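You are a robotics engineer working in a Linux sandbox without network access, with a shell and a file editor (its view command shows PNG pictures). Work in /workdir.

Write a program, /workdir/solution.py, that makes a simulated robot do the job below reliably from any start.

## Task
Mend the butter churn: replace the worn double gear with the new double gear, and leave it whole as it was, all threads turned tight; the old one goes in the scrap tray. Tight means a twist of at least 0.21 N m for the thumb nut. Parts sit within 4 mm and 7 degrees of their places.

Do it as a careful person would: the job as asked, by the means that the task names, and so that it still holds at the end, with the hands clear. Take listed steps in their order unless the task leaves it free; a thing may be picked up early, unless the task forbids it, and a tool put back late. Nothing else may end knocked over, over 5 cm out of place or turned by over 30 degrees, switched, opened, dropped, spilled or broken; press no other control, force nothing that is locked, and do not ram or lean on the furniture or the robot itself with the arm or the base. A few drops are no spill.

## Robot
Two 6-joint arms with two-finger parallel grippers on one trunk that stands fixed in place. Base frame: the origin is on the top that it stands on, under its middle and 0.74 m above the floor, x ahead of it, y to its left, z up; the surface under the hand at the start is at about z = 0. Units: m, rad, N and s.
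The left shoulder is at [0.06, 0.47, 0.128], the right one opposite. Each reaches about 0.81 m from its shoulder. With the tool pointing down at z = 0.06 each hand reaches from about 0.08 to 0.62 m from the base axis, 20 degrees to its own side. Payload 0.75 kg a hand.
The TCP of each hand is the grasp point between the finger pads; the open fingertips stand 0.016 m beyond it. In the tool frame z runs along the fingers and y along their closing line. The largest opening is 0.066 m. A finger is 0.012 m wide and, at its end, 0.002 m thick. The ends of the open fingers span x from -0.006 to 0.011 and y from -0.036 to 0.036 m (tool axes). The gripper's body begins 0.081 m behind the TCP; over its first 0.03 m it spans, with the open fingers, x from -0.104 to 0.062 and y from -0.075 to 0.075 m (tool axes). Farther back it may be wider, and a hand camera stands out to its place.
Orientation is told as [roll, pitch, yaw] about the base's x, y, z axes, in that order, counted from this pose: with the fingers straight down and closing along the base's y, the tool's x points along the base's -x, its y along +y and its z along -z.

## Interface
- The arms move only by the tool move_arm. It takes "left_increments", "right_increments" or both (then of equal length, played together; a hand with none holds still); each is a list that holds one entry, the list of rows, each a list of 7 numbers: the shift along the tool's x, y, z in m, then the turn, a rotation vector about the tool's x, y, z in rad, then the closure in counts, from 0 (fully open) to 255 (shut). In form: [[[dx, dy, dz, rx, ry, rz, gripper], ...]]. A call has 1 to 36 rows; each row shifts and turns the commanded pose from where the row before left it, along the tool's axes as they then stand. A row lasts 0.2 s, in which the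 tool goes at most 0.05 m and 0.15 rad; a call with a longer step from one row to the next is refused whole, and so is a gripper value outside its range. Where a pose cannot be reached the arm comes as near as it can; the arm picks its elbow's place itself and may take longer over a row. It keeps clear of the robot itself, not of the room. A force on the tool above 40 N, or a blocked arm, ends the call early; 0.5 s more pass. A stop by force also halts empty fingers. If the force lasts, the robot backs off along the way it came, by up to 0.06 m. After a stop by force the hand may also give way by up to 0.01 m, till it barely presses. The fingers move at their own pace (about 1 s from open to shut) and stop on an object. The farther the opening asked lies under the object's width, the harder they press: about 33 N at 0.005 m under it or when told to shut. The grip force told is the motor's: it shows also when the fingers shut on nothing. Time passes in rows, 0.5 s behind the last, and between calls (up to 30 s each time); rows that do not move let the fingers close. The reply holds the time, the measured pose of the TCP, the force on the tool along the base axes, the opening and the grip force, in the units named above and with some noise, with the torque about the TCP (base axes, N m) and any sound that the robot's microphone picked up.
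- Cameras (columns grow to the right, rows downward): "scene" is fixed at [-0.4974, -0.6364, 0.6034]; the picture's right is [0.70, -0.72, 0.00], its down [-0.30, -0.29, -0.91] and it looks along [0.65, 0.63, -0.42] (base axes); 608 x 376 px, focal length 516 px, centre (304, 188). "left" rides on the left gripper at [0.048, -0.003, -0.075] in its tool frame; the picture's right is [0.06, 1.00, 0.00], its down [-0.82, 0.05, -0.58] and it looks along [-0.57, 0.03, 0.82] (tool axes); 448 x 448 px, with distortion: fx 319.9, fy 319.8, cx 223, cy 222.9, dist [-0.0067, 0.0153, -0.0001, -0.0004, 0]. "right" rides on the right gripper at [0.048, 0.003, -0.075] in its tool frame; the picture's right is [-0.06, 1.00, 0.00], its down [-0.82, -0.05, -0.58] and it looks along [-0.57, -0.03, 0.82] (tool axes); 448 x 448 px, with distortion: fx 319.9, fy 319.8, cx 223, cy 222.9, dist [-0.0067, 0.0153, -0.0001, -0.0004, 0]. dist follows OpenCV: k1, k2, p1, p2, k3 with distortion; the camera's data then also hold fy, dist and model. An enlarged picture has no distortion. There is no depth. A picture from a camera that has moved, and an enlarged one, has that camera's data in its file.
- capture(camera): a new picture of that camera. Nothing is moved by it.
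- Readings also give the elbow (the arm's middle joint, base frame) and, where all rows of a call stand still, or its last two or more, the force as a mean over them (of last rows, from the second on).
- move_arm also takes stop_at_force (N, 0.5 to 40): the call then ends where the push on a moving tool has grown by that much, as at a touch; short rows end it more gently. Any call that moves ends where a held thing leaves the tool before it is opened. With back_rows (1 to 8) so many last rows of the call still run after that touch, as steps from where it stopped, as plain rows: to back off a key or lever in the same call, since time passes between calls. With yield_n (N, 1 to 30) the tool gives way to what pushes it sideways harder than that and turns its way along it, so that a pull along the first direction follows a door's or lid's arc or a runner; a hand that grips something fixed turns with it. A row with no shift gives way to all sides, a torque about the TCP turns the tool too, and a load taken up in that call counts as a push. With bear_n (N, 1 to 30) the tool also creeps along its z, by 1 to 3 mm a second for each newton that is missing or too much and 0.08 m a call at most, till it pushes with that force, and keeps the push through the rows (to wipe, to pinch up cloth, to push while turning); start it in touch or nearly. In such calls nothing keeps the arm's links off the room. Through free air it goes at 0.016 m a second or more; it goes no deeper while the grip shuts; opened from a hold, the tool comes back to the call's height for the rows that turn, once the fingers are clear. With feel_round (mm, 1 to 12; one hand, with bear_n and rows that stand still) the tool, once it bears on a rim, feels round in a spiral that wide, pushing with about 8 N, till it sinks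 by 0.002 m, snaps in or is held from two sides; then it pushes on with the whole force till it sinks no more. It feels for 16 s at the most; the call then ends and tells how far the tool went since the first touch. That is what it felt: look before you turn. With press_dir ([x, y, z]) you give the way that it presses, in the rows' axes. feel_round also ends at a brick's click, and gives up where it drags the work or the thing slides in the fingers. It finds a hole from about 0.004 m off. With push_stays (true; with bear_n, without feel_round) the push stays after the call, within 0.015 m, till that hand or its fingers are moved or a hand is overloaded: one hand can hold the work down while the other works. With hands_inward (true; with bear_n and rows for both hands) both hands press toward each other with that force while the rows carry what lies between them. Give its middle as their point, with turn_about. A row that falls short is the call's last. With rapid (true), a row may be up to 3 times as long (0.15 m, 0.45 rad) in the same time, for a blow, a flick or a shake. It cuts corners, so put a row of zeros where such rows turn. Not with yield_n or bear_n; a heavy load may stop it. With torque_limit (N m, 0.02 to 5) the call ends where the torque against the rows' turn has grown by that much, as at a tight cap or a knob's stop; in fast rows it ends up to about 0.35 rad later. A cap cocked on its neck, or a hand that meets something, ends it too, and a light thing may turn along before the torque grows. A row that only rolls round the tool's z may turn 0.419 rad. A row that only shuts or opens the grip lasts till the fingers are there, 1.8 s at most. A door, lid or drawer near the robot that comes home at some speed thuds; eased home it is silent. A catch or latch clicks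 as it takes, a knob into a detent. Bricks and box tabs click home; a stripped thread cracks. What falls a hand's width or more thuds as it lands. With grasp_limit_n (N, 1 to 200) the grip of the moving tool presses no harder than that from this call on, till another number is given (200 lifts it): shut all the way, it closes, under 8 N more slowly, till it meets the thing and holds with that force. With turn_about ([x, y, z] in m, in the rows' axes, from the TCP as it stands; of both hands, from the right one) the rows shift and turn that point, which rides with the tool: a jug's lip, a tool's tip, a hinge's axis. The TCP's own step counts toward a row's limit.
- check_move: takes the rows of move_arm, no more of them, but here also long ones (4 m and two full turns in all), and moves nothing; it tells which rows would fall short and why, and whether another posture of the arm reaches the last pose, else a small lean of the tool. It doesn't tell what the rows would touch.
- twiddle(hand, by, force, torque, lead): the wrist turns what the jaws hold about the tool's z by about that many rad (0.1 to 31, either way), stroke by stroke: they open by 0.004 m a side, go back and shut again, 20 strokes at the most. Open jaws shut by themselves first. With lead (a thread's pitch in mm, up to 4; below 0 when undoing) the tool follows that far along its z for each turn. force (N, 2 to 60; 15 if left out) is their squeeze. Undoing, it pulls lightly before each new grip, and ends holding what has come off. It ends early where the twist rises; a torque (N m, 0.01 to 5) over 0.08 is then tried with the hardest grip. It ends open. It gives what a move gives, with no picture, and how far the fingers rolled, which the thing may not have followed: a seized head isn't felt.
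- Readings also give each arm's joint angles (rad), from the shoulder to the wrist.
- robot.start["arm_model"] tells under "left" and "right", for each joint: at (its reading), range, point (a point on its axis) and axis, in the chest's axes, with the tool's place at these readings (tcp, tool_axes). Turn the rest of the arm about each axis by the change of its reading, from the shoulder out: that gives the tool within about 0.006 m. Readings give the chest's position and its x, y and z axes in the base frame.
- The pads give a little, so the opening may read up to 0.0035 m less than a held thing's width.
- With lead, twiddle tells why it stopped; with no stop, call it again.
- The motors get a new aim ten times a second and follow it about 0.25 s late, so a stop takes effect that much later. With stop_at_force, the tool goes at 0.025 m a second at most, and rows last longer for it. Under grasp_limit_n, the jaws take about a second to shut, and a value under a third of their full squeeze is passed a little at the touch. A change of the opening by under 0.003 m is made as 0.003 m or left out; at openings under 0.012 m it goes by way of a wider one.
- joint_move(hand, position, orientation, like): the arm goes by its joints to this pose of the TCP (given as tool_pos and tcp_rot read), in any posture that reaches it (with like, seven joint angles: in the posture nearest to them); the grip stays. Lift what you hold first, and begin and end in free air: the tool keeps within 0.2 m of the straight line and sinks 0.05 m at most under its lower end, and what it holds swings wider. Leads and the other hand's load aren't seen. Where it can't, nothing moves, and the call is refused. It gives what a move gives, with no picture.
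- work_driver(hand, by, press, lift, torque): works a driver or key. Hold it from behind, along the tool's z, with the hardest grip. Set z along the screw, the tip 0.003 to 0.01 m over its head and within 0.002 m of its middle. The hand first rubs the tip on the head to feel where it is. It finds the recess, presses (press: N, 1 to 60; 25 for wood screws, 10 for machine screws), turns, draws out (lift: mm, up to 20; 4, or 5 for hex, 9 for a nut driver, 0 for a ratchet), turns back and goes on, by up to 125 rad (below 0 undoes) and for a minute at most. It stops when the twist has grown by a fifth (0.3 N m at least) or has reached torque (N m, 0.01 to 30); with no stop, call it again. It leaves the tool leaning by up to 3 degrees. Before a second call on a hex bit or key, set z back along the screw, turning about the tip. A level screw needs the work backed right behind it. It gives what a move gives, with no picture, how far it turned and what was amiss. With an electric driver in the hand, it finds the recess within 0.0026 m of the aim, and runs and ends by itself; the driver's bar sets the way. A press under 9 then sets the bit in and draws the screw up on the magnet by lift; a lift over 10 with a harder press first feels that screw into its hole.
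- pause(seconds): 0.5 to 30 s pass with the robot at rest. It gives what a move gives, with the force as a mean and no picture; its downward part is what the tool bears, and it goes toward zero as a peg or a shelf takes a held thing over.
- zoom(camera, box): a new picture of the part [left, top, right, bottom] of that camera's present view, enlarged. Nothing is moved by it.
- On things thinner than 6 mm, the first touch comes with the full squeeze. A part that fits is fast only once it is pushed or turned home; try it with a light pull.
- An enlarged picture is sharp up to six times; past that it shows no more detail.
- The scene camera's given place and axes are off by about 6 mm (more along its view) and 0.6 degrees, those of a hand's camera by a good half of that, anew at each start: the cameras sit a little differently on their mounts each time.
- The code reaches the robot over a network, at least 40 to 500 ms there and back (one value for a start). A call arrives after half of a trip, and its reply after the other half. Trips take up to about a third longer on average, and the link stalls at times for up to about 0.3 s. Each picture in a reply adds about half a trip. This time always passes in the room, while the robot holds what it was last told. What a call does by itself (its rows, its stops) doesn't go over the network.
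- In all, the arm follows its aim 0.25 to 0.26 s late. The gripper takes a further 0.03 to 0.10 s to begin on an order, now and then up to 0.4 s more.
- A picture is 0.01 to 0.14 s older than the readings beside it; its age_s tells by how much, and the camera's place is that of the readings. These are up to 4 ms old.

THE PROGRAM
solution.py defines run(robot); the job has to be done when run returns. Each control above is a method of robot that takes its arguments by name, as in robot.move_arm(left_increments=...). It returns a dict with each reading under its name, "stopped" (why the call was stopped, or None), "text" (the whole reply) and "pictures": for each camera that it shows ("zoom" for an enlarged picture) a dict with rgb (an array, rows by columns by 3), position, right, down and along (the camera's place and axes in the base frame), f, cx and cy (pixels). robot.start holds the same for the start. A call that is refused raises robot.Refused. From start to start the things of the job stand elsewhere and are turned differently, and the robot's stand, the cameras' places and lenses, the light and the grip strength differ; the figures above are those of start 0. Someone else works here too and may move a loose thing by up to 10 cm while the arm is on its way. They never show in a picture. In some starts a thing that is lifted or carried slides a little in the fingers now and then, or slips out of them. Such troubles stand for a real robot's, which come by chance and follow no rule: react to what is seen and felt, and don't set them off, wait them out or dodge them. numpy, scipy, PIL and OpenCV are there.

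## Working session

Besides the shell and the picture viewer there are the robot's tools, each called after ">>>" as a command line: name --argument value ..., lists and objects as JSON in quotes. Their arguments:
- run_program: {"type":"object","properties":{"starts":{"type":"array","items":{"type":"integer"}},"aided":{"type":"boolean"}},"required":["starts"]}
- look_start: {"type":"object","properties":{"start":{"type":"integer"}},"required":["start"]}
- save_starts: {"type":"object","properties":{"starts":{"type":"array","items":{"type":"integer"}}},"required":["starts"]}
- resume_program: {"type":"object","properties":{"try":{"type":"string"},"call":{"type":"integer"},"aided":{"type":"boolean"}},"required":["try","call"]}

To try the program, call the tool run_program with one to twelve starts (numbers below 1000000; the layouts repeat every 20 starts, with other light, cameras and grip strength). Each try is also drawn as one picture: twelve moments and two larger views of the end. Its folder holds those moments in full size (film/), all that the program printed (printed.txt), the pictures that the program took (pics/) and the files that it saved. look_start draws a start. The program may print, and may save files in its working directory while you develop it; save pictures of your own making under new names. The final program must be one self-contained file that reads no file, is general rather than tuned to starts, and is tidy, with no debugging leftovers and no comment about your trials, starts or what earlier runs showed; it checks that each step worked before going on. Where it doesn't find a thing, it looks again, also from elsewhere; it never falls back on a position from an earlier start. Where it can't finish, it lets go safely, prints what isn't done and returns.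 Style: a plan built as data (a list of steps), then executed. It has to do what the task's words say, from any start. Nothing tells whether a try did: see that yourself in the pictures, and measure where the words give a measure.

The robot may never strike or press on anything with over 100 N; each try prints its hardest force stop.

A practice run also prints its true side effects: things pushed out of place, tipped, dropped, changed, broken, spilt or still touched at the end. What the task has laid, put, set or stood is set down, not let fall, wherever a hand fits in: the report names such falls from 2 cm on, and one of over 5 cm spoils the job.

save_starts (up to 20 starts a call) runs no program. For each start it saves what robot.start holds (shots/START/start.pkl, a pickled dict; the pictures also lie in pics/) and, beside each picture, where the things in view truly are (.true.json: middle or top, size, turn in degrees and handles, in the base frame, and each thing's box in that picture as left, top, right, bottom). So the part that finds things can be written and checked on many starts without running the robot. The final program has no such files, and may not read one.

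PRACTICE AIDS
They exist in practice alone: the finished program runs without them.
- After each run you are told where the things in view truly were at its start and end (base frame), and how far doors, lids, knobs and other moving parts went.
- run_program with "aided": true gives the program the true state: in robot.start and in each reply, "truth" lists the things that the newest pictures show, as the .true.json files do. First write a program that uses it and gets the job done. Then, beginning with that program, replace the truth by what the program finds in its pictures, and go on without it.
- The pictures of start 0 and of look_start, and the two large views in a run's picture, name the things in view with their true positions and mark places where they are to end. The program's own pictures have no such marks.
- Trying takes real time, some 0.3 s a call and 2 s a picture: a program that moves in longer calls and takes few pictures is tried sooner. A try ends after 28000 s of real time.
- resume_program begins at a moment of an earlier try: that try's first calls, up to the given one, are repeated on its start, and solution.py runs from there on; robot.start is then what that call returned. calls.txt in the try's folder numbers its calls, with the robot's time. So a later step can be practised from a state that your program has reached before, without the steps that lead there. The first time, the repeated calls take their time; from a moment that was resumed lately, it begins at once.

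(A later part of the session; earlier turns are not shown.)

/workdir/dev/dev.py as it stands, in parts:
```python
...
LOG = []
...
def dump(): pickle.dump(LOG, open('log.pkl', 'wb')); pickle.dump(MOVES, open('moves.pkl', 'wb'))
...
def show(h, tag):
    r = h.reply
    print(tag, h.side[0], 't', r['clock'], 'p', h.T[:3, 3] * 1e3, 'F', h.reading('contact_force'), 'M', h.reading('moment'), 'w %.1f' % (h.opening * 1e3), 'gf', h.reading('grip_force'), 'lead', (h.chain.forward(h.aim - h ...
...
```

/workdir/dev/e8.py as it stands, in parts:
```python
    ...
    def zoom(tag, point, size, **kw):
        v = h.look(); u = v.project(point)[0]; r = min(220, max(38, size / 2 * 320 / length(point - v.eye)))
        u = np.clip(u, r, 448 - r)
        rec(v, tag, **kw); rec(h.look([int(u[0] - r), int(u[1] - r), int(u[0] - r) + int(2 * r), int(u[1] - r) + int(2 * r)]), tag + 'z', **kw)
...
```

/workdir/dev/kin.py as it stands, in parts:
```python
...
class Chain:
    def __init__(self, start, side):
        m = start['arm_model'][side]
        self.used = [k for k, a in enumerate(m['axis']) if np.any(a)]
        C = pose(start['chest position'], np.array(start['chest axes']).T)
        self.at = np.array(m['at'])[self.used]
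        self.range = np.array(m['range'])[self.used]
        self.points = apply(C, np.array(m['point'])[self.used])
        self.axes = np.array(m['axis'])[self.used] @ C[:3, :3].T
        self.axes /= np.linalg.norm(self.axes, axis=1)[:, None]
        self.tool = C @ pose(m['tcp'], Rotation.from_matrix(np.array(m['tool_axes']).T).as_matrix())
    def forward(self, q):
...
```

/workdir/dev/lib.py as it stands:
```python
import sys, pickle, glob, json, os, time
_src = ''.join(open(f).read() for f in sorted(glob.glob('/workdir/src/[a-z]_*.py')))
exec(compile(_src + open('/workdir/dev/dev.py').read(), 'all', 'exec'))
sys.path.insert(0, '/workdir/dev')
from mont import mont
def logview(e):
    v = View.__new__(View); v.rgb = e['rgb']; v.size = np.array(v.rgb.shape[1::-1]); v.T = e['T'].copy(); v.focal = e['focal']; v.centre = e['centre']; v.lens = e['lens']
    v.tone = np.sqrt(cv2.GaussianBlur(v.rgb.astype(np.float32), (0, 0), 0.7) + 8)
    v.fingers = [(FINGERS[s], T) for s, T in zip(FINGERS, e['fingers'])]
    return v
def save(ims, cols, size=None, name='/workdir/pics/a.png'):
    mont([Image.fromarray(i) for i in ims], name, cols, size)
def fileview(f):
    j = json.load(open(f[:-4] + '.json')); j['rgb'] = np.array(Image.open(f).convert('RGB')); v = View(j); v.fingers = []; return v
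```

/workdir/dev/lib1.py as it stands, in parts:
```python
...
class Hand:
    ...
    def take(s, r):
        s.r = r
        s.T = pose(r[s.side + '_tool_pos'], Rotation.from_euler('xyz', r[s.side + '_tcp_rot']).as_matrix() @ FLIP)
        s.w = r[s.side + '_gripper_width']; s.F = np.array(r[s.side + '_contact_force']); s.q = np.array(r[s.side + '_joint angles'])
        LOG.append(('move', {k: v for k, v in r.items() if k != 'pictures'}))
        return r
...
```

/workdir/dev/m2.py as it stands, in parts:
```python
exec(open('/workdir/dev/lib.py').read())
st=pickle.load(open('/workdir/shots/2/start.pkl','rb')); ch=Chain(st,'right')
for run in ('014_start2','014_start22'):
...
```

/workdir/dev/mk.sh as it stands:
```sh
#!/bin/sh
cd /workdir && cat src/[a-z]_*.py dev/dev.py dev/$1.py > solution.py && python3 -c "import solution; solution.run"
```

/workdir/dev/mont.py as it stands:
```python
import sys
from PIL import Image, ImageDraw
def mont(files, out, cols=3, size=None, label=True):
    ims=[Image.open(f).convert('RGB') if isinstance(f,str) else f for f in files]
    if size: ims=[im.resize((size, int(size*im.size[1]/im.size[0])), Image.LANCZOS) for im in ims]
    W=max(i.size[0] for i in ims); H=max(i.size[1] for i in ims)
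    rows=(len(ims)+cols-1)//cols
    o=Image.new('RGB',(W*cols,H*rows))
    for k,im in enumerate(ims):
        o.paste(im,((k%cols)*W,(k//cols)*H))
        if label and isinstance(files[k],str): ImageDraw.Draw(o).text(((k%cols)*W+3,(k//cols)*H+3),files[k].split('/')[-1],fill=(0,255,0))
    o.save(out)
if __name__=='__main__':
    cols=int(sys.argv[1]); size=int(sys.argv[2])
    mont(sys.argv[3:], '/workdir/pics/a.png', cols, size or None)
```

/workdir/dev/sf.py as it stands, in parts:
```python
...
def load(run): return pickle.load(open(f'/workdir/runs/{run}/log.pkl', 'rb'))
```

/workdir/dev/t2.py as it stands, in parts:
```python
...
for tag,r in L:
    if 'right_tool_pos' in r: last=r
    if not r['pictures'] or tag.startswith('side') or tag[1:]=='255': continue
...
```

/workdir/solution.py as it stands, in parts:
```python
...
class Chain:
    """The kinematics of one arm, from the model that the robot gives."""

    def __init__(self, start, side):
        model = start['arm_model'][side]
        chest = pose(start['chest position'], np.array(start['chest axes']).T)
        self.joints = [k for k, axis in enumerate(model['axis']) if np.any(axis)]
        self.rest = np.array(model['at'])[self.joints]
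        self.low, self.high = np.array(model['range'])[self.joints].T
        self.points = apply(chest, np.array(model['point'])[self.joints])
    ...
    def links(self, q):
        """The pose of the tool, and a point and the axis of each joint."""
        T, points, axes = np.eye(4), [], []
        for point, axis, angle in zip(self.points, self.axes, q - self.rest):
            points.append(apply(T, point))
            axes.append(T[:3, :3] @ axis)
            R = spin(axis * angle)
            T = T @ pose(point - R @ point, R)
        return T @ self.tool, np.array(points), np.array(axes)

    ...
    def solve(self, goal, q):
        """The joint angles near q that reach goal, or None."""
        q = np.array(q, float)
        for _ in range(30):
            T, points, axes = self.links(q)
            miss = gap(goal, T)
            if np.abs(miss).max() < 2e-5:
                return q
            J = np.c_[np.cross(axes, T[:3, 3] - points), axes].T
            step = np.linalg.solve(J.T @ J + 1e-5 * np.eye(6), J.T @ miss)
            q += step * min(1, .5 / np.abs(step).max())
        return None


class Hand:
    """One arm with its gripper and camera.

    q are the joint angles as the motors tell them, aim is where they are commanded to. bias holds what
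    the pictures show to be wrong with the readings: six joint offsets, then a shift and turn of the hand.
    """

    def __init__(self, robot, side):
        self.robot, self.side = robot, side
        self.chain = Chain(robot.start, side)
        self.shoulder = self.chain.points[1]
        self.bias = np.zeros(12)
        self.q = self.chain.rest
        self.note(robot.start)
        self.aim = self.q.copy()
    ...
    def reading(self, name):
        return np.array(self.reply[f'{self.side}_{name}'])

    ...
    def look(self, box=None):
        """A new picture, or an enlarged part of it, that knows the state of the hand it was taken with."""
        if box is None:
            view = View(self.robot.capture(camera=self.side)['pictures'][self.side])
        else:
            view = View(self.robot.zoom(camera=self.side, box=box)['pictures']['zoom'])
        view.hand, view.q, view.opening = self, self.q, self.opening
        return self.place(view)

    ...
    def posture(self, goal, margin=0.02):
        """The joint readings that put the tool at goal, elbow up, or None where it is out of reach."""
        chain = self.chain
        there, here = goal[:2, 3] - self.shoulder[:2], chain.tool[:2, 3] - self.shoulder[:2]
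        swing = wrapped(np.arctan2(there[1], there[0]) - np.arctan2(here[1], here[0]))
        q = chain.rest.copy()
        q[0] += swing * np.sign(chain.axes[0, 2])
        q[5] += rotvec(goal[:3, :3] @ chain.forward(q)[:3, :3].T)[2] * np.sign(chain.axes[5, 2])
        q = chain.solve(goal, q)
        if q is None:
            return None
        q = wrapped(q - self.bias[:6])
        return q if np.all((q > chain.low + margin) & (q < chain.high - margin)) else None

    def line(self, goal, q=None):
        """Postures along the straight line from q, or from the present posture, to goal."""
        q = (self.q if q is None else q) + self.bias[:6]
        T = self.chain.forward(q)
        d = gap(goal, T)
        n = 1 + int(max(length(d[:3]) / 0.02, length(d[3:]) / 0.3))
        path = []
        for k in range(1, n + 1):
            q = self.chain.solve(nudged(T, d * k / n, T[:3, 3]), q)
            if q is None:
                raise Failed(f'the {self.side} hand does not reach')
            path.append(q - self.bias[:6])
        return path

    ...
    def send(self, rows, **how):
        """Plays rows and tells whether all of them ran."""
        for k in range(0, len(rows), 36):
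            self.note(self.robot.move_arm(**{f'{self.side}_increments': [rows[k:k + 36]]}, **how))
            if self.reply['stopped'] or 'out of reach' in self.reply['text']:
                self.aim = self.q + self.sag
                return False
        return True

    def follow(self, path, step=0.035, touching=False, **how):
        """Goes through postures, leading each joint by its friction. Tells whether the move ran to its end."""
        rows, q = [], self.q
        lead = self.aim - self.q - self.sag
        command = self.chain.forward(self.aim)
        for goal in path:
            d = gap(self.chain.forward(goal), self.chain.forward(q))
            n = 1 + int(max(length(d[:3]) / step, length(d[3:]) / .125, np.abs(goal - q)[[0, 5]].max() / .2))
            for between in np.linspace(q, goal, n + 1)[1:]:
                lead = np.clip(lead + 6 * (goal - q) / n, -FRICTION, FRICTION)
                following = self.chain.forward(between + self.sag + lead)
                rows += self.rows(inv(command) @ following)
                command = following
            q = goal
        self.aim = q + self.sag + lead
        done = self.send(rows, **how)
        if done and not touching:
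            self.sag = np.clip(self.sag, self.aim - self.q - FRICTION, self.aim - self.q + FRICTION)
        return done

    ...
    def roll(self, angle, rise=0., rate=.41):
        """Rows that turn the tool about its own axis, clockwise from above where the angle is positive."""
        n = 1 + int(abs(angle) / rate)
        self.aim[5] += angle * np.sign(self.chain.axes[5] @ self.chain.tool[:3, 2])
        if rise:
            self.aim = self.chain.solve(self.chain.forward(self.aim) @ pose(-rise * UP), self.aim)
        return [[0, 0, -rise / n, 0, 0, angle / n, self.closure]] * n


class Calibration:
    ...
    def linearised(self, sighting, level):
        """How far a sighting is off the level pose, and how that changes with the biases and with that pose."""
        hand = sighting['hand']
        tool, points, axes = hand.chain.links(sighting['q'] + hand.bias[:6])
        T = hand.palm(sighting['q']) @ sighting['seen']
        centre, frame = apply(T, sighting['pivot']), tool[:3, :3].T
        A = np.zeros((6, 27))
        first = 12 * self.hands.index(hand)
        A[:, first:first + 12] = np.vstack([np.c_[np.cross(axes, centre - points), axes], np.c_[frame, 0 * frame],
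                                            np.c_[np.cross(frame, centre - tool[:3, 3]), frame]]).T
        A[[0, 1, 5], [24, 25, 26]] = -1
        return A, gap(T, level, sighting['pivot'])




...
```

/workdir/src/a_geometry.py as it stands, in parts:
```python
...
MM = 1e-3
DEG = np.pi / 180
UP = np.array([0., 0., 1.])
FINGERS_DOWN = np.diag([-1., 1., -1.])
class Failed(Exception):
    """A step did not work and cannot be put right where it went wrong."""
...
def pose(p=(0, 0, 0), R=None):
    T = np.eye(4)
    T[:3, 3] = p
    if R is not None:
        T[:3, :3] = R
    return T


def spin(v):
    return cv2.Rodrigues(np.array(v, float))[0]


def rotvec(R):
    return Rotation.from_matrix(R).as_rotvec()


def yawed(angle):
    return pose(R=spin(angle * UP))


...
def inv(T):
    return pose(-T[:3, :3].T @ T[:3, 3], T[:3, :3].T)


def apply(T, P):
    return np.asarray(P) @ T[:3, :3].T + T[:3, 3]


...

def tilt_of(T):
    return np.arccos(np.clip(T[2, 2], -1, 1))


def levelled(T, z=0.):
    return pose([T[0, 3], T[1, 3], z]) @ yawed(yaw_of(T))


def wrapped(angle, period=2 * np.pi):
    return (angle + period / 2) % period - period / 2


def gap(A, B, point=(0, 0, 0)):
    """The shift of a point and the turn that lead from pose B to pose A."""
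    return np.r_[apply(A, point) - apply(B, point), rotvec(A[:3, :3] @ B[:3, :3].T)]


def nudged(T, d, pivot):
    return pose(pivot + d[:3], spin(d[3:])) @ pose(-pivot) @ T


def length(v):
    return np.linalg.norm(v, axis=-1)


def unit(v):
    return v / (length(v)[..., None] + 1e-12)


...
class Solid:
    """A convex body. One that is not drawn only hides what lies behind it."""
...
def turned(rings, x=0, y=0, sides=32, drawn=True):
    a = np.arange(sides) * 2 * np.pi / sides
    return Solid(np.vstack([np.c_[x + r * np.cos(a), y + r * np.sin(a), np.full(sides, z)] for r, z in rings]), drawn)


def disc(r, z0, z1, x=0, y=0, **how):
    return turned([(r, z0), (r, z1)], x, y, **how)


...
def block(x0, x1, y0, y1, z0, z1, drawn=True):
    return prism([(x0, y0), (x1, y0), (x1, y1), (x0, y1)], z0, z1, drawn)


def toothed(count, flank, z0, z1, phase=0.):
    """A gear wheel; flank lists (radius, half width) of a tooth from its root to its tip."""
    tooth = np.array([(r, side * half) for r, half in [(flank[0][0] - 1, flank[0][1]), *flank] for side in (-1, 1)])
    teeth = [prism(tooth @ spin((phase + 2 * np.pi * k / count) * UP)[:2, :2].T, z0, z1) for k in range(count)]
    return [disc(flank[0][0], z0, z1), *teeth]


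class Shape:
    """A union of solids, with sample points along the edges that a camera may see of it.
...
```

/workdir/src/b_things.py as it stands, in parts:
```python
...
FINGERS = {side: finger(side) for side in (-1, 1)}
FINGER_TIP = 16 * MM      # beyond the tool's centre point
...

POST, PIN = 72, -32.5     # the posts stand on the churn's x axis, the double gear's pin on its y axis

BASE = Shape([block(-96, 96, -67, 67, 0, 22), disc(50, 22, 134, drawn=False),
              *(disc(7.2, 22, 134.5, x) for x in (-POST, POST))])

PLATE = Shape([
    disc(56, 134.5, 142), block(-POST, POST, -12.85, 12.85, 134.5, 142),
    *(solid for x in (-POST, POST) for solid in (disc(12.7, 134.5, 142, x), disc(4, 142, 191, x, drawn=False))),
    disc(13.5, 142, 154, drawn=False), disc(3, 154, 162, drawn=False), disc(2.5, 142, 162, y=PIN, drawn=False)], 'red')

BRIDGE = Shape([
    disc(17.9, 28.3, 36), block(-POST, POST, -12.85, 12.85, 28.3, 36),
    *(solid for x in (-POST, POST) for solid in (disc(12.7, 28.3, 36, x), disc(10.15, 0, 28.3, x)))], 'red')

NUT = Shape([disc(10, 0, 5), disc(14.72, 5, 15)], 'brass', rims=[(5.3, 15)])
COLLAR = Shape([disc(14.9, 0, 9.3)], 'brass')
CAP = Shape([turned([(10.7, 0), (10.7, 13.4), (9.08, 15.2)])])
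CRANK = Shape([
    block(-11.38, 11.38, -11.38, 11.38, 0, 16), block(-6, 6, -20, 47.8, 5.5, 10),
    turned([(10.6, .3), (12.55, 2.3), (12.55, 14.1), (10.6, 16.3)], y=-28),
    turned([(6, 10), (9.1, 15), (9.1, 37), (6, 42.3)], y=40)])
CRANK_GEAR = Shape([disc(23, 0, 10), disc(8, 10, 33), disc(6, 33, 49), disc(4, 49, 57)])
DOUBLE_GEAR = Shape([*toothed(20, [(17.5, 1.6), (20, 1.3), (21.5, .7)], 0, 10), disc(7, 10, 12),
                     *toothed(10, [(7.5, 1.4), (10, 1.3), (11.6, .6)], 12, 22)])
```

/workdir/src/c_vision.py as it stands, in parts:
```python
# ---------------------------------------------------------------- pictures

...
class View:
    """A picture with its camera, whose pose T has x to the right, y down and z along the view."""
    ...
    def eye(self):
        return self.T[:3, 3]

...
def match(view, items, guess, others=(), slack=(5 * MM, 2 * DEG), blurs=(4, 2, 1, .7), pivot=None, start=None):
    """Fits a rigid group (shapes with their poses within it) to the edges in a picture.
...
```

>>> run_program --starts '[2,6]' --aided true

```text
start 2: the program ran to its end; ended at 226 s after 143 calls; force stops 0; side effects: none; picture: runs/016_start2/film.png
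truly, at the start (base frame, m): churn frame middle [0.204, -0.103, 0.096], turned -101.0 degrees; churn jar middle [0.204, -0.103, 0.078], turned -101.0 degrees; churn paddle middle [0.204, -0.103, 0.094], turned -101.0 degrees; gear plate middle [0.204, -0.103, 0.148], turned -101.0 degrees; new double gear middle [0.271, 0.092, 0.011], turned -134.0 degrees; crank gear middle [0.204, -0.103, 0.183], turned -101.0 degrees; gear bridge middle [0.204, -0.103, 0.16], turned -101.0 degrees; churn crank middle [0.209, -0.104, 0.208], turned -101.0 degrees; crank cap middle [0.204, -0.103, 0.211], turned -101.0 degrees; thumb nut middle [0.191, -0.174, 0.186], turned -101.0 degrees; worn double gear middle [0.172, -0.097, 0.153], turned -101.0 degrees; leaflet middle [0.428, -0.292, 0.133], turned -89.0 degrees; window gable middle [0.32, 0.575, 0.073], turned 90.0 degrees; door gable middle [0.38, 0.575, 0.073], turned 90.0 degrees; gingerbread wall middle [0.44, 0.575, 0.045], turned 90.0 degrees; biscuit rack middle [0.41, 0.575, 0.011], turned 90.0 degrees
truly, at the end (base frame, m): churn frame middle [0.204, -0.103, 0.096], turned -101.0 degrees; churn jar middle [0.204, -0.103, 0.078], turned -101.0 degrees; churn paddle middle [0.204, -0.103, 0.094], turned -101.0 degrees; gear plate middle [0.204, -0.103, 0.148], turned -101.0 degrees; new double gear middle [0.271, 0.092, 0.011], turned -134.0 degrees; crank gear middle [0.204, -0.103, 0.183], turned -101.0 degrees; gear bridge middle [0.204, -0.103, 0.16], turned -101.0 degrees; crank collar middle [0.204, -0.103, 0.183], turned -101.0 degrees; churn crank middle [0.209, -0.104, 0.208], turned -101.0 degrees; crank cap middle [0.204, -0.103, 0.211], turned -101.0 degrees; thumb nut middle [0.217, -0.032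, 0.186], turned -101.0 degrees; thumb nut middle [0.191, -0.174, 0.186], turned -101.0 degrees; worn double gear middle [0.172, -0.097, 0.153], turned -101.0 degrees; window gable middle [0.32, 0.575, 0.073], turned 90.0 degrees; door gable middle [0.38, 0.575, 0.073], turned 90.0 degrees; gingerbread wall middle [0.44, 0.575, 0.045], turned 90.0 degrees

start 6: the program ran to its end; ended at 231 s after 143 calls; force stops 0; side effects: none; picture: runs/016_start6/film.png
truly, at the start (base frame, m): churn frame middle [0.199, -0.152, 0.096], turned -80.0 degrees; churn jar middle [0.199, -0.152, 0.078], turned -80.0 degrees; churn paddle middle [0.199, -0.152, 0.094], turned -80.0 degrees; gear plate middle [0.199, -0.152, 0.148], turned -80.0 degrees; new double gear middle [0.218, 0.282, 0.011], turned 123.0 degrees; crank gear middle [0.199, -0.152, 0.183], turned -80.0 degrees; gear bridge middle [0.199, -0.152, 0.16], turned -80.0 degrees; crank collar middle [0.199, -0.152, 0.183], turned -80.0 degrees; churn crank middle [0.203, -0.151, 0.208], turned -80.0 degrees; crank cap middle [0.199, -0.152, 0.211], turned -80.0 degrees; thumb nut middle [0.187, -0.081, 0.186], turned -80.0 degrees; worn double gear middle [0.167, -0.157, 0.153], turned -80.0 degrees; churn scrap top [0.144, 0.157, 0.004], turned 41.0 degrees; window gable middle [0.32, 0.575, 0.073], turned 90.0 degrees; door gable middle [0.38, 0.575, 0.073], turned 90.0 degrees; leaflet middle [0.437, -0.266, 0.133], turned -102.0 degrees
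truly, at the end (base frame, m): churn frame middle [0.199, -0.152, 0.096], turned -80.0 degrees; churn jar middle [0.199, -0.152, 0.078], turned -80.0 degrees; churn paddle middle [0.199, -0.152, 0.094], turned -80.0 degrees; gear plate middle [0.199, -0.152, 0.148], turned -80.0 degrees; new double gear middle [0.218, 0.282, 0.011], turned 123.0 degrees; crank gear middle [0.199, -0.152, 0.183], turned -80.0 degrees; gear bridge middle [0.199, -0.152, 0.16], turned -80.0 degrees; crank collar middle [0.199, -0.152, 0.183], turned -80.0 degrees; churn crank middle [0.203, -0.151, 0.208], turned -80.0 degrees; crank cap middle [0.199, -0.152, 0.211], turned -80.0 degrees; thumb nut middle [0.187, -0.081, 0.186], turned -80.0 degrees; thumb nut middle [0.211, -0.223, 0.186], turned -80.0 degrees; worn double gear middle [0.167, -0.157, 0.153], turned -80.0 degrees; churn scrap top [0.144, 0.157, 0.004], turned 41.0 degrees; window gable middle [0.32, 0.575, 0.073], turned 90.0 degrees; door gable middle [0.38, 0.575, 0.073], turned 90.0 degrees
```

```bash
cd /workdir && cat runs/016*/out.txt
```

```text
  none mean [ -4.65 -11.01   5.06   6.54  -4.38   0.65] sd [1.31 6.73 5.74 3.25 3.2  1.84] xyz sd [0.98 0.95 3.51] creep [0.1  1.   1.72 0.01 1.41 0.11]
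   one mean [-0.15 -2.09  5.34 11.04  0.65  2.04] sd [1.38 2.87 6.26 1.28 3.43 1.47] xyz sd [0.52 0.49 2.31] creep [0.3  0.85 1.26 0.68 1.38 0.62]
    d2 mean [ -5.18 -15.4    9.67  10.95  -5.87  -0.93] sd [1.08 4.82 2.39 1.53 2.79 1.88] xyz sd [0.7  0.73 2.03] creep [0.43 1.16 2.04 1.23 1.77 0.39]
    d3 mean [ -4.93 -13.39   7.33  11.05  -4.37  -1.63] sd [0.93 2.94 4.83 1.21 2.71 1.44] xyz sd [0.45 0.63 2.07] creep [0.09 1.2  2.69 0.01 2.41 0.32]
    d4 mean [ -4.47 -10.62   7.39  10.95  -7.23  -2.17] sd [0.93 2.8  6.52 0.96 4.77 1.31] xyz sd [0.45 0.34 0.84] creep [0.3  1.04 2.12 0.84 3.04 0.31]
  slow mean [ -2.86 -18.61  16.76  10.35  -9.35  -0.75] sd [1.55 2.64 5.68 2.   3.53 1.47] xyz sd [0.47 0.47 1.27] creep [0.37 0.96 2.27 0.77 1.96 0.11]
 short mean [ -4.37 -19.31  14.56   9.89  -8.9   -1.59] sd [1.03 5.44 5.06 1.58 3.8  1.89] xyz sd [0.64 0.99 1.66] creep [0.1  1.3  2.35 0.01 1.97 0.33]
  none mean [-5.08 -5.92 -1.41  8.17 -0.21 -3.26] sd [1.54 5.82 6.39 2.39 2.17 2.43] xyz sd [0.86 1.   2.81] creep [0.28 0.51 1.   0.   0.76 0.29]
   one mean [-4.49  1.25  5.77 11.97  2.76 -2.  ] sd [1.88 1.21 1.5  1.64 0.89 2.27] xyz sd [0.34 0.34 0.38] creep [1.72 0.7  1.19 0.92 1.21 1.05]
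    d2 mean [-7.8  -8.18 -1.2   9.9  -0.14 -4.75] sd [1.61 2.55 1.84 1.87 1.2  2.15] xyz sd [0.36 0.57 0.82] creep [0.55 0.59 0.68 0.97 0.68 0.38]
    d3 mean [-6.64 -7.16 -2.18  9.16 -0.31 -4.03] sd [0.96 1.96 1.75 1.27 2.07 1.55] xyz sd [0.42 0.36 0.45] creep [0.51 0.5  0.58 0.64 0.65 0.4 ]
    d4 mean [-5.88 -6.32 -0.99  7.03 -0.68 -3.35] sd [0.98 0.91 0.95 1.96 1.2  1.45] xyz sd [0.4  0.37 0.23] creep [0.17 0.51 0.56 0.   0.66 0.17]
  slow mean [-5.95 -9.24  3.15 10.21 -2.52 -2.83] sd [2.27 1.18 2.   1.51 0.82 3.15] xyz sd [0.46 0.43 0.45] creep [0.11 0.59 0.64 0.   0.91 0.11]
 short mean [-5.85 -9.53  1.16  7.68 -3.21 -3.88] sd [0.72 1.49 2.29 0.74 1.94 1.59] xyz sd [0.27 0.43 0.52] creep [0.46 0.22 0.38 0.65 0.36 0.34]
```

```bash
cd /workdir
python3 - <<'EOF'
p='/workdir/src/b_things.py'; s=open(p).read()
s=s[:s.index('POST, PIN')]+'''POST, PIN = 72, -32.5     # the posts stand on the churn's x axis, the double gear's pin on its y axis


def peg(r, z0, z1, chamfer, x=0, y=0):
    return turned([(r, z0), (r, z1 - chamfer), (r - chamfer, z1)], x, y, sides=24)


def double_gear(tint):
    return Shape([*toothed(20, [(17.6, 1.43), (20, 1.17), (21.73, .55)], 0, 9, 9 * DEG), disc(7.6, 9, 11.6),
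                  *toothed(10, [(7.65, 1.42), (10, 1.17), (11.73, .53)], 11.6, 21.7)], tint, rims=[(4.4, 21.7)])


FRAME = Shape([block(-96, 96, -67, 67, 0, 22), disc(50, 22, 134, drawn=False),
               *(solid for x in (-POST, POST) for solid in (disc(7.2, 22, 134.5, x), peg(4, 142, 191.2, 1, x)))])
PLATE = Shape([disc(55.95, 134.5, 142), block(-POST, POST, -12.95, 12.95, 134.5, 142),
               *(disc(12.9, 134.5, 142, x) for x in (-POST, POST)), peg(3, 142, 162, .8, y=PIN)], 'red')
SMALL_GEAR = Shape([*toothed(12, [(9.57, 1.4), (12, 1.17), (13.7, .53)], 0, 9.1),
                    disc(7.5, 9.1, 12, drawn=False), peg(3, 12, 20, .8)], 'brass')
CRANK_GEAR = Shape([*toothed(22, [(19.58, 1.44), (22, 1.19), (23.72, .54)], 0, 9, 8.18 * DEG), peg(9, 9, 32.5, 1),
                    block(-4.9, 4.9, -4.9, 4.9, 32.5, 48.2), peg(3, 48.2, 57, .8)])
BRIDGE = Shape([disc(17.9, 28.3, 36), block(-POST, POST, -12.85, 12.85, 28.3, 36),
                *(solid for x in (-POST, POST) for solid in (disc(12.75, 28.3, 36, x), disc(10.15, 0, 28.3, x)))],
               'red', rims=[(10.3, 36), (5.2, 36, -POST), (5.2, 36, POST)])
NUT = Shape([disc(9, 0, 5), disc(14.77, 5, 15)], 'brass', rims=[(5.25, 15)])
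COLLAR = Shape([disc(15, 0, 8.9)], 'brass', rims=[(10.33, 8.9)])
CRANK = Shape([block(-11.35, 11.35, -11.35, 11.35, 0, 16), block(-5.7, 5.7, -20, 47.8, 5.5, 9.8),
               turned([(10.6, 0), (12.6, 2), (12.6, 14), (10.6, 16)], y=-28),
               turned([(6, 9.8), (9.05, 15), (9.05, 37), (6, 42.2)], y=40)])
CAP = Shape([turned([(11, 0), (11, 13), (9.05, 15)])])
TRAY = Shape([Solid([(x + r * np.cos(a), y + r * np.sin(a), z) for x in (-45, 45) for y in (-35, 35)
                     for r, z in ((8, 0), (10, 22)) for a in np.arange(16) * np.pi / 8])], 'blue')

'''
open(p,'w').write(s)
EOF
cat > src/d_arms.py <<'EOF'

# ---------------------------------------------------------------- arms

FRICTION = np.array([2.2, 6.5, 6.5, 3, 3, 2.5]) * 1e-3   # how far each joint trails its command, rad
MAX_OPENING = 66 * MM


class Chain:
    """The kinematics of one arm, from the model that the robot gives."""

    def __init__(self, start, side):
        model = start['arm_model'][side]
        chest = pose(start['chest position'], np.array(start['chest axes']).T)
        self.joints = [k for k, axis in enumerate(model['axis']) if np.any(axis)]
        self.rest = np.array(model['at'])[self.joints]
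        self.low, self.high = np.array(model['range'])[self.joints].T
        self.points = apply(chest, np.array(model['point'])[self.joints])
        self.axes = unit(np.array(model['axis'])[self.joints] @ chest[:3, :3].T)
        self.tool = chest @ pose(model['tcp'], Rotation.from_matrix(np.array(model['tool_axes']).T).as_matrix())

    def links(self, q):
        """The pose of the tool, and a point and the axis of each joint."""
        T, points, axes = np.eye(4), [], []
        for point, axis, angle in zip(self.points, self.axes, q - self.rest):
            points.append(apply(T, point))
            axes.append(T[:3, :3] @ axis)
            R = spin(axis * angle)
            T = T @ pose(point - R @ point, R)
        return T @ self.tool, np.array(points), np.array(axes)

    def forward(self, q):
        return self.links(q)[0]

    def solve(self, goal, q):
        """The joint angles near q that reach goal, or None."""
        q = np.array(q, float)
        for _ in range(20):
            T, points, axes = self.links(q)
            miss = gap(goal, T)
            if np.abs(miss).max() < 2e-5:
                return q
            J = np.c_[np.cross(axes, T[:3, 3] - points), axes].T
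            step = np.linalg.solve(J.T @ J + 1e-5 * np.eye(6), J.T @ miss)
            q += step * min(1, .5 / np.abs(step).max())
        return None


class Hand:
    """One arm with its gripper and camera.

    q are the joint angles as the motors tell them, aim is where they are commanded to, and sag is the part
    of the difference that friction doesn't explain. bias holds what the pictures show to be wrong with the
    readings: six joint offsets, then a shift and a turn of fingers and camera, which ride together.
    """

    def __init__(self, robot, side):
        self.robot, self.side = robot, side
        self.chain = Chain(robot.start, side)
        self.shoulder = self.chain.points[1]
        self.bias = np.zeros(12)
        self.q = self.chain.rest
        self.note(robot.start)
        self.aim, self.sag = self.q.copy(), np.zeros(6)
        self.closure = 0
        self.mount = inv(self.T) @ View(robot.start['pictures'][side]).T

    # -- where it is

    def note(self, reply):
        self.reply = reply
        R = Rotation.from_euler('xyz', self.reading('tcp_rot')).as_matrix() @ FINGERS_DOWN
        told = self.reading('joint angles')[self.chain.joints]
        q = self.chain.solve(pose(self.reading('tool_pos'), R), told)
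        self.q = told if q is None else q
        self.opening = float(self.reading('gripper_width'))

    def reading(self, name):
        return np.array(self.reply[f'{self.side}_{name}'])

    @property
    def seating(self):
        return pose(self.bias[6:9], spin(self.bias[9:]))

    def forward(self, q):
        return self.chain.forward(q + self.bias[:6]) @ self.seating

    @property
    def T(self):
        return self.forward(self.q)

    def look(self, box=None):
        """A new picture, or an enlarged part of it, that knows the state of the hand it was taken with."""
        if box is None:
            view = View(self.robot.capture(camera=self.side)['pictures'][self.side])
        else:
            view = View(self.robot.zoom(camera=self.side, box=box)['pictures']['zoom'])
        view.hand, view.q, view.opening = self, self.q, self.opening
        return self.place(view)

    def place(self, view):
        T = self.forward(view.q)
        view.T = T @ self.mount
        view.fingers = [(shape, T @ pose([0, side * view.opening / 2, 0])) for side, shape in FINGERS.items()]
        return view

    def find_mount(self):
        """Learns where the camera sits from the outlines of the fingers in its picture. Tells whether it did."""
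        view, T = self.look(), self.T
        fingers = [(shape, inv(T) @ place) for shape, place in view.fingers]
        fits = [match(view, fingers, T, (), (5 * MM, .45 * DEG), (6, 4, 2, 1, .7), FINGER_TIP * UP, T @ pose(d))
                for d in np.mgrid[-1:2, -1:2:2, -1:2:2].reshape(3, -1).T * [5 * MM, 3 * MM, 3 * MM]]
        best = max(fits, key=lambda fit: fit.score)
        if best.score > .75:
            self.mount = inv(best.T) @ view.T
        return best.score > .75

    # -- where it can go

    def solve(self, goal, q):
        q = self.chain.solve(goal @ inv(self.seating), q + self.bias[:6])
        return None if q is None else q - self.bias[:6]

    def posture(self, goal, margin=0.06):
        """The joint readings that put the tool at goal, elbow up, or None where it is out of reach."""
        chain = self.chain
        there, here = goal[:2, 3] - self.shoulder[:2], chain.tool[:2, 3] - self.shoulder[:2]
        q = chain.rest.copy()
        q[0] += wrapped(bearing(there) - bearing(here)) * np.sign(chain.axes[0, 2])
        q[5] += rotvec(goal[:3, :3] @ chain.forward(q)[:3, :3].T)[2] * np.sign(chain.axes[5, 2])
        q = self.solve(goal, q)
        if q is None:
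            return None
        q = wrapped(q)
        return q if np.all((q > chain.low + margin) & (q < chain.high - margin)) else None

    def line(self, goal, q=None):
        """Postures along the straight line from q, or from the present posture, to goal."""
        q = self.q if q is None else q
        T = self.forward(q)
        d = gap(goal, T)
        n = 1 + int(max(length(d[:3]) / 0.02, length(d[3:]) / 0.3))
        path = []
        for k in range(1, n + 1):
            q = self.solve(nudged(T, d * k / n, T[:3, 3]), q)
            if q is None:
                raise Failed(f'the {self.side} hand does not reach')
            path.append(q)
        return path

    # -- moving

    def send(self, rows, **how):
        """Plays rows and tells whether all of them ran."""
        for k in range(0, len(rows), 36):
            self.note(self.robot.move_arm(**{f'{self.side}_increments': [rows[k:k + 36]]}, **how))
            if self.reply['stopped'] or 'out of reach' in self.reply['text']:
                self.forget_aim()
                return False
        return True

    def forget_aim(self):
        self.aim, self.sag = self.q.copy(), np.zeros(6)

    def follow(self, path, step=0.035, touching=False, **how):
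        """Goes through postures, leading each joint by its friction. Tells whether the move ran to its end."""
        rows, start, q = [], self.q, self.q
        lead = self.aim - self.q - self.sag
        command = self.chain.forward(self.aim)
        for goal in path:
            d = gap(self.chain.forward(goal), self.chain.forward(q))
            n = 1 + int(max(length(d[:3]) / step, length(d[3:]) / .125, np.abs(goal - q)[[0, 5]].max() / .2))
            for between in np.linspace(q, goal, n + 1)[1:]:
                lead = np.clip(lead + 6 * (goal - q) / n, -FRICTION, FRICTION)
                following = self.chain.forward(between + self.sag + lead)
                rows += self.rows(inv(command) @ following)
                command = following
            q = goal
        self.aim = q + self.sag + lead
        done = self.send(rows + [self.still()], **how)
        if done and not touching:
            trail = self.aim - self.q
            slid = (np.abs(lead) >= FRICTION) & (np.abs(self.q - start) > 2e-3)
            self.sag = np.where(slid, trail - lead, np.clip(self.sag, trail - FRICTION, trail + FRICTION))
        return done

    def rows(self, move):
        turn = rotvec(move[:3, :3])
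        n = 1 + int(max(length(move[:3, 3]) / .049, length(turn) / .148))
        return [[*map(float, move[:3, 3] @ spin(turn * k / n) / n), *map(float, turn / n), self.closure]
                for k in range(n)]

    def still(self):
        return [0, 0, 0, 0, 0, 0, self.closure]

    def go(self, goal, **how):
        return self.follow(self.line(goal), **how)

    def set_opening(self, opening):
        self.closure = int(np.clip(round(255 * (1 - opening / MAX_OPENING)), 0, 255))

    def grip(self, opening, **how):
        self.set_opening(opening)
        self.send([self.still()], **how)

    def roll(self, angle, rise=0., rate=.41):
        """Rows that turn the tool about its own axis, clockwise from above where the angle is positive."""
        n = 1 + int(abs(angle) / rate)
        self.aim[5] += angle * np.sign(self.chain.axes[5] @ self.chain.tool[:3, 2])
        self.aim = self.chain.solve(self.chain.forward(self.aim) @ pose(-rise * UP), self.aim)
        return [[0, 0, -rise / n, 0, 0, angle / n, self.closure]] * n


class Calibration:
    """Works out the bias of both hands from sightings of one thing that stands level on the table."""

    SPREAD = np.tile(np.r_[np.array([2.5, 1.5, 1.5, 3.5, 3.5, 2]) * DEG, [.5 * MM] * 3, [.25 * DEG] * 3], 2)
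    NOISE = np.diag(np.r_[[.4 * MM] * 3, [.2 * DEG] * 3] ** 2)

    def __init__(self, hands, pivot):
        self.hands, self.pivot = hands, pivot
        self.sightings = []

    def add(self, view, found):
        """Takes in a sighting and returns the pose that it now gives."""
        spread = np.linalg.inv(found.weight + np.eye(6)) + self.NOISE
        seen = inv(view.hand.forward(view.q)) @ found.T
        self.sightings.append((view.hand, view.q, seen, np.linalg.inv(spread)))
        trust = np.ones(len(self.sightings))
        for _ in range(5):
            level = levelled(view.hand.forward(view.q) @ seen)
            rows = [(*self.linearised(*sighting[:3], level), sighting[3]) for sighting in self.sightings]
            bias = np.concatenate([hand.bias for hand in self.hands])
            H = np.diag(np.r_[self.SPREAD ** -2, 1, 1, 1]) + sum(t * A.T @ W @ A for t, (A, _, W) in zip(trust, rows))
            g = np.r_[bias / self.SPREAD ** 2, 0, 0, 0] + sum(t * A.T @ W @ miss for t, (A, miss, W) in zip(trust, rows))
            change = -np.linalg.solve(H, g)
            trust = np.array([1 / (1 + (miss + A @ change) @ W @ (miss + A @ change) / 12) for A, miss, W in rows])
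            for hand, part in zip(self.hands, np.split(change[:24], 2)):
                hand.bias = hand.bias + part
        self.trust = trust
        return view.hand.forward(view.q) @ seen

    def linearised(self, hand, q, seen, level):
        """How far a sighting is off the level pose, and how that changes with the biases and with that pose."""
        tool, points, axes = hand.chain.links(q + hand.bias[:6])
        T = hand.forward(q) @ seen
        centre, frame = apply(T, self.pivot), tool[:3, :3].T
        A = np.zeros((6, 27))
        first = 12 * self.hands.index(hand)
        A[:, first:first + 12] = np.vstack([np.c_[np.cross(axes, centre - points), axes], np.c_[frame, 0 * frame],
                                            np.c_[np.cross(frame, centre - tool[:3, 3]), frame]]).T
        A[[0, 1, 5], [24, 25, 26]] = -1
        return A, gap(T, level, self.pivot)

EOF
python3 - <<'EOF'
p='/workdir/src/a_geometry.py'; s=open(p).read()
s=s.replace('''def tilt_of(T):''','''def bearing(v):
    return np.arctan2(v[1], v[0])


def tilt_of(T):''')
open(p,'w').write(s)
EOF
cat > dev/e10.py <<'EOF'
def run2(robot):
    hands = [Hand(robot, s) for s in ('left', 'right')]
    pickle.dump({k: v for k, v in robot.start.items() if k != 'pictures'}, open('start.pkl', 'wb'))
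    for h, s in zip(hands, (-1, 1)):
        for k, az in enumerate((20, 55, 90, 125)):
            G = pose(h.shoulder * [1, 1, 0]) @ yawed(s * az * DEG) @ pose([.2, 0, .36], FINGERS_DOWN)
            ok = h.follow([h.posture(G)])
            if k == 2: print('mount', h.find_mount(), h.mount[:3, 3] * 1e3)
            v = h.look(); LOG.append(dict(tag='survey', side=h.side, rgb=v.rgb, T=v.T, focal=v.focal, centre=v.centre, lens=v.lens, fingers=[T for _, T in v.fingers], q=v.q))
            if not ok: show(h, 'stop')
        for e in LOG:
            if e['side'] == h.side: e['mount'] = h.mount
    h = hands[1]
    if h.robot.start['right_tool_pos'][1] > -.15:
        first = True
        for z in (.03, .2):
            for yaw in (90, 0, -90, 180):
                out = []
                for x in (-.15, -.1, -.05, 0, .05, .1, .15):
                    A = pose([x, -.26, z], spin(yaw * DEG * UP) @ FINGERS_DOWN); q = h.posture(A)
                    if q is None: out.append(None); continue
                    mid = h.q.copy(); rows = []; c = h.chain.forward(h.aim)
                    for qq in np.linspace(h.q, q, 9)[1:]:
                        n = h.chain.forward(qq); m = inv(c) @ n; c = n; rows.append([*map(float, m[:3, 3]), *map(float, rotvec(m[:3, :3])), 0])
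                    for j in range(26):
                        n = pose([0, .01, 0]) @ c; m = inv(c) @ n; c = n; rows.append([*map(float, m[:3, 3]), 0, 0, 0, 0])
                    r = robot.check_move(right_increments=[rows])
                    if first: print({k: v for k, v in r.items() if k not in ('pictures', 'truth')})
                    first = False
                    out.append(r['text'][:150].replace('\n', ' '))
                print(z, yaw); [print('    ', o) for o in out]
EOF
sh dev/mk.sh e10
```

```text
(no output)
```

>>> run_program --starts '[8,24]' --aided true

```text
start 8: the program ran to its end; ended at 22 s after 72 calls; force stops 0; side effects: none; picture: runs/017_start8/film.png
truly, at the start (base frame, m): churn frame middle [0.182, -0.007, 0.096], turned -48.0 degrees; churn jar middle [0.182, -0.007, 0.078], turned -48.0 degrees; churn paddle middle [0.182, -0.007, 0.094], turned -48.0 degrees; gear plate middle [0.182, -0.007, 0.148], turned -48.0 degrees; new double gear middle [0.36, 0.127, 0.011], turned -111.0 degrees; crank gear middle [0.182, -0.007, 0.183], turned -48.0 degrees; gear bridge middle [0.182, -0.007, 0.16], turned -48.0 degrees; crank collar middle [0.182, -0.007, 0.183], turned -48.0 degrees; churn crank middle [0.185, -0.004, 0.208], turned -48.0 degrees; crank cap middle [0.182, -0.007, 0.211], turned -48.0 degrees; thumb nut middle [0.133, 0.046, 0.186], turned -48.0 degrees; thumb nut middle [0.23, -0.061, 0.186], turned -48.0 degrees; worn double gear middle [0.157, -0.029, 0.153], turned -48.0 degrees; churn scrap top [0.056, 0.25, 0.004], turned -73.0 degrees; leaflet middle [0.478, -0.194, 0.133], turned -82.0 degrees; scrap tray middle [0.056, 0.25, 0.011], turned -73.0 degrees
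truly, at the end (base frame, m): churn frame middle [0.182, -0.007, 0.096], turned -48.0 degrees; churn jar middle [0.182, -0.007, 0.078], turned -48.0 degrees; churn paddle middle [0.182, -0.007, 0.094], turned -48.0 degrees; gear plate middle [0.182, -0.007, 0.148], turned -48.0 degrees; new double gear middle [0.36, 0.127, 0.011], turned -111.0 degrees; crank gear middle [0.182, -0.007, 0.183], turned -48.0 degrees; gear bridge middle [0.182, -0.007, 0.16], turned -48.0 degrees; crank collar middle [0.182, -0.007, 0.183], turned -48.0 degrees; churn crank middle [0.185, -0.004, 0.208], turned -48.0 degrees; crank cap middle [0.182, -0.007, 0.211], turned -48.0 degrees; thumb nut middle [0.133, 0.046, 0.186], turned -48.0 degrees; worn double gear middle [0.157, -0.029, 0.153], turned -48.0 degrees; churn scrap top [0.056, 0.25, 0.004], turned -73.0 degrees; scrap tray middle [0.056, 0.25, 0.011], turned -73.0 degrees

start 24: the program ran to its end; ended at 17 s after 18 calls; force stops 0; side effects: none; picture: runs/017_start24/film.png
truly, at the start (base frame, m): churn frame middle [0.027, -0.202, 0.096], turned -74.0 degrees; churn jar middle [0.027, -0.202, 0.078], turned -74.0 degrees; churn paddle middle [0.027, -0.202, 0.094], turned -74.0 degrees; gear plate middle [0.027, -0.202, 0.148], turned -74.0 degrees; new double gear middle [0.166, 0.026, 0.011], turned -160.0 degrees; crank gear middle [0.027, -0.202, 0.183], turned -74.0 degrees; gear bridge middle [0.027, -0.202, 0.16], turned -74.0 degrees; crank collar middle [0.027, -0.202, 0.183], turned -74.0 degrees; churn crank middle [0.031, -0.2, 0.208], turned -74.0 degrees; crank cap middle [0.027, -0.202, 0.211], turned -74.0 degrees; thumb nut middle [0.007, -0.132, 0.186], turned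 -74.0 degrees; thumb nut middle [0.047, -0.271, 0.186], turned -74.0 degrees; worn double gear middle [-0.005, -0.211, 0.153], turned -74.0 degrees; churn scrap top [0.289, 0.086, 0.004], turned 81.0 degrees; leaflet middle [0.38, -0.319, 0.133], turned -78.0 degrees; door gable middle [0.33, 0.525, 0.073], turned 90.0 degrees
truly, at the end (base frame, m): churn frame middle [0.027, -0.202, 0.096], turned -74.0 degrees; churn jar middle [0.027, -0.202, 0.078], turned -74.0 degrees; churn paddle middle [0.027, -0.202, 0.094], turned -74.0 degrees; gear plate middle [0.027, -0.202, 0.148], turned -74.0 degrees; small gear middle [0.027, -0.202, 0.148], turned -74.0 degrees; new double gear middle [0.166, 0.026, 0.011], turned -160.0 degrees; crank gear middle [0.027, -0.202, 0.183], turned -74.0 degrees; gear bridge middle [0.027, -0.202, 0.16], turned -74.0 degrees; crank collar middle [0.027, -0.202, 0.183], turned -74.0 degrees; churn crank middle [0.031, -0.2, 0.208], turned -74.0 degrees; crank cap middle [0.027, -0.202, 0.211], turned -74.0 degrees; thumb nut middle [0.007, -0.132, 0.186], turned -74.0 degrees; thumb nut middle [0.047, -0.271, 0.186], turned -74.0 degrees; worn double gear middle [-0.005, -0.211, 0.153], turned -74.0 degrees; churn scrap top [0.289, 0.086, 0.004], turned 81.0 degrees
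```

```bash
cd /workdir && cut -c1-700 runs/017_start8/out.txt | head -22; cat runs/017_start24/out.txt; python3 - <<'EOF'
exec(open('/workdir/dev/lib.py').read())
save([e['rgb'] for r in ('8','24') for e in pickle.load(open(f'/workdir/runs/017_start{r}/log.pkl','rb'))],4,300)
EOF
```

```text
mount True [ 44.68  -2.23 -75.6 ]
mount True [ 47.18   3.55 -72.17]
{'stopped': None, 'text': 'every row is in reach', 'every row is in reach': ''}
0.03 90
     every row is in reach
     right hand would fall short: row 31, 32, 33, 34 (row 31: the arm would meet the robot's body; short by 0.011 m and 0.0 rad; no clear posture reaches t
     right hand would fall short: row 22, 23, 24, 25, 26, 27, 28, 29, 30, 31, 32, 33, 34 (row 22: the arm would meet the robot's body; short by 0.011 m and
     right hand would fall short: row 21, 22, 23, 24, 25, 26, 27, 28, 29, 30, 31, 32, 33, 34 (row 21: the arm would meet the robot's body; short by 0.005 m
     right hand would fall short: row 28, 29, 30, 31, 32, 33, 34 (row 28: the arm would meet the robot's body; short by 0.009 m and 0.0 rad; no clear postu
     every row is in reach
     every row is in reach
0.03 0
     right hand would fall short: row 31, 32, 33, 34 (row 31: the arm would meet the robot's body; short by 0.004 m and 0.0 rad; no clear posture reaches t
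     right hand would fall short: row 30, 31, 32, 33, 34 (row 30: the arm would meet the robot's body; short by 0.006 m and 0.0 rad; no clear posture reach
     right hand would fall short: row 26, 27, 28, 29, 30, 31, 32, 33, 34 (row 26: the arm would meet the robot's body; short by 0.012 m and 0.0 rad; no cle
     right hand would fall short: row 24, 25, 26, 27, 28, 29, 30, 31, 32, 33, 34 (row 24: the arm would meet the robot's body; short by 0.004 m and 0.0 rad
     right hand would fall short: row 26, 27, 28, 29, 30, 31, 32, 33, 34 (row 26: the arm would meet the robot's body; short by 0.009 m and 0.0 rad; no cle
     every row is in reach
     every row is in reach
0.03 -90
     every row is in reach
     right hand would fall short: row 31, 32, 33, 34 (row 31: the arm would meet the robot's body; short by 0.005 m and 0.0 rad; no clear posture reaches t
mount True [ 52.41   0.92 -79.01]
mount True [ 50.21   4.04 -75.48]
```

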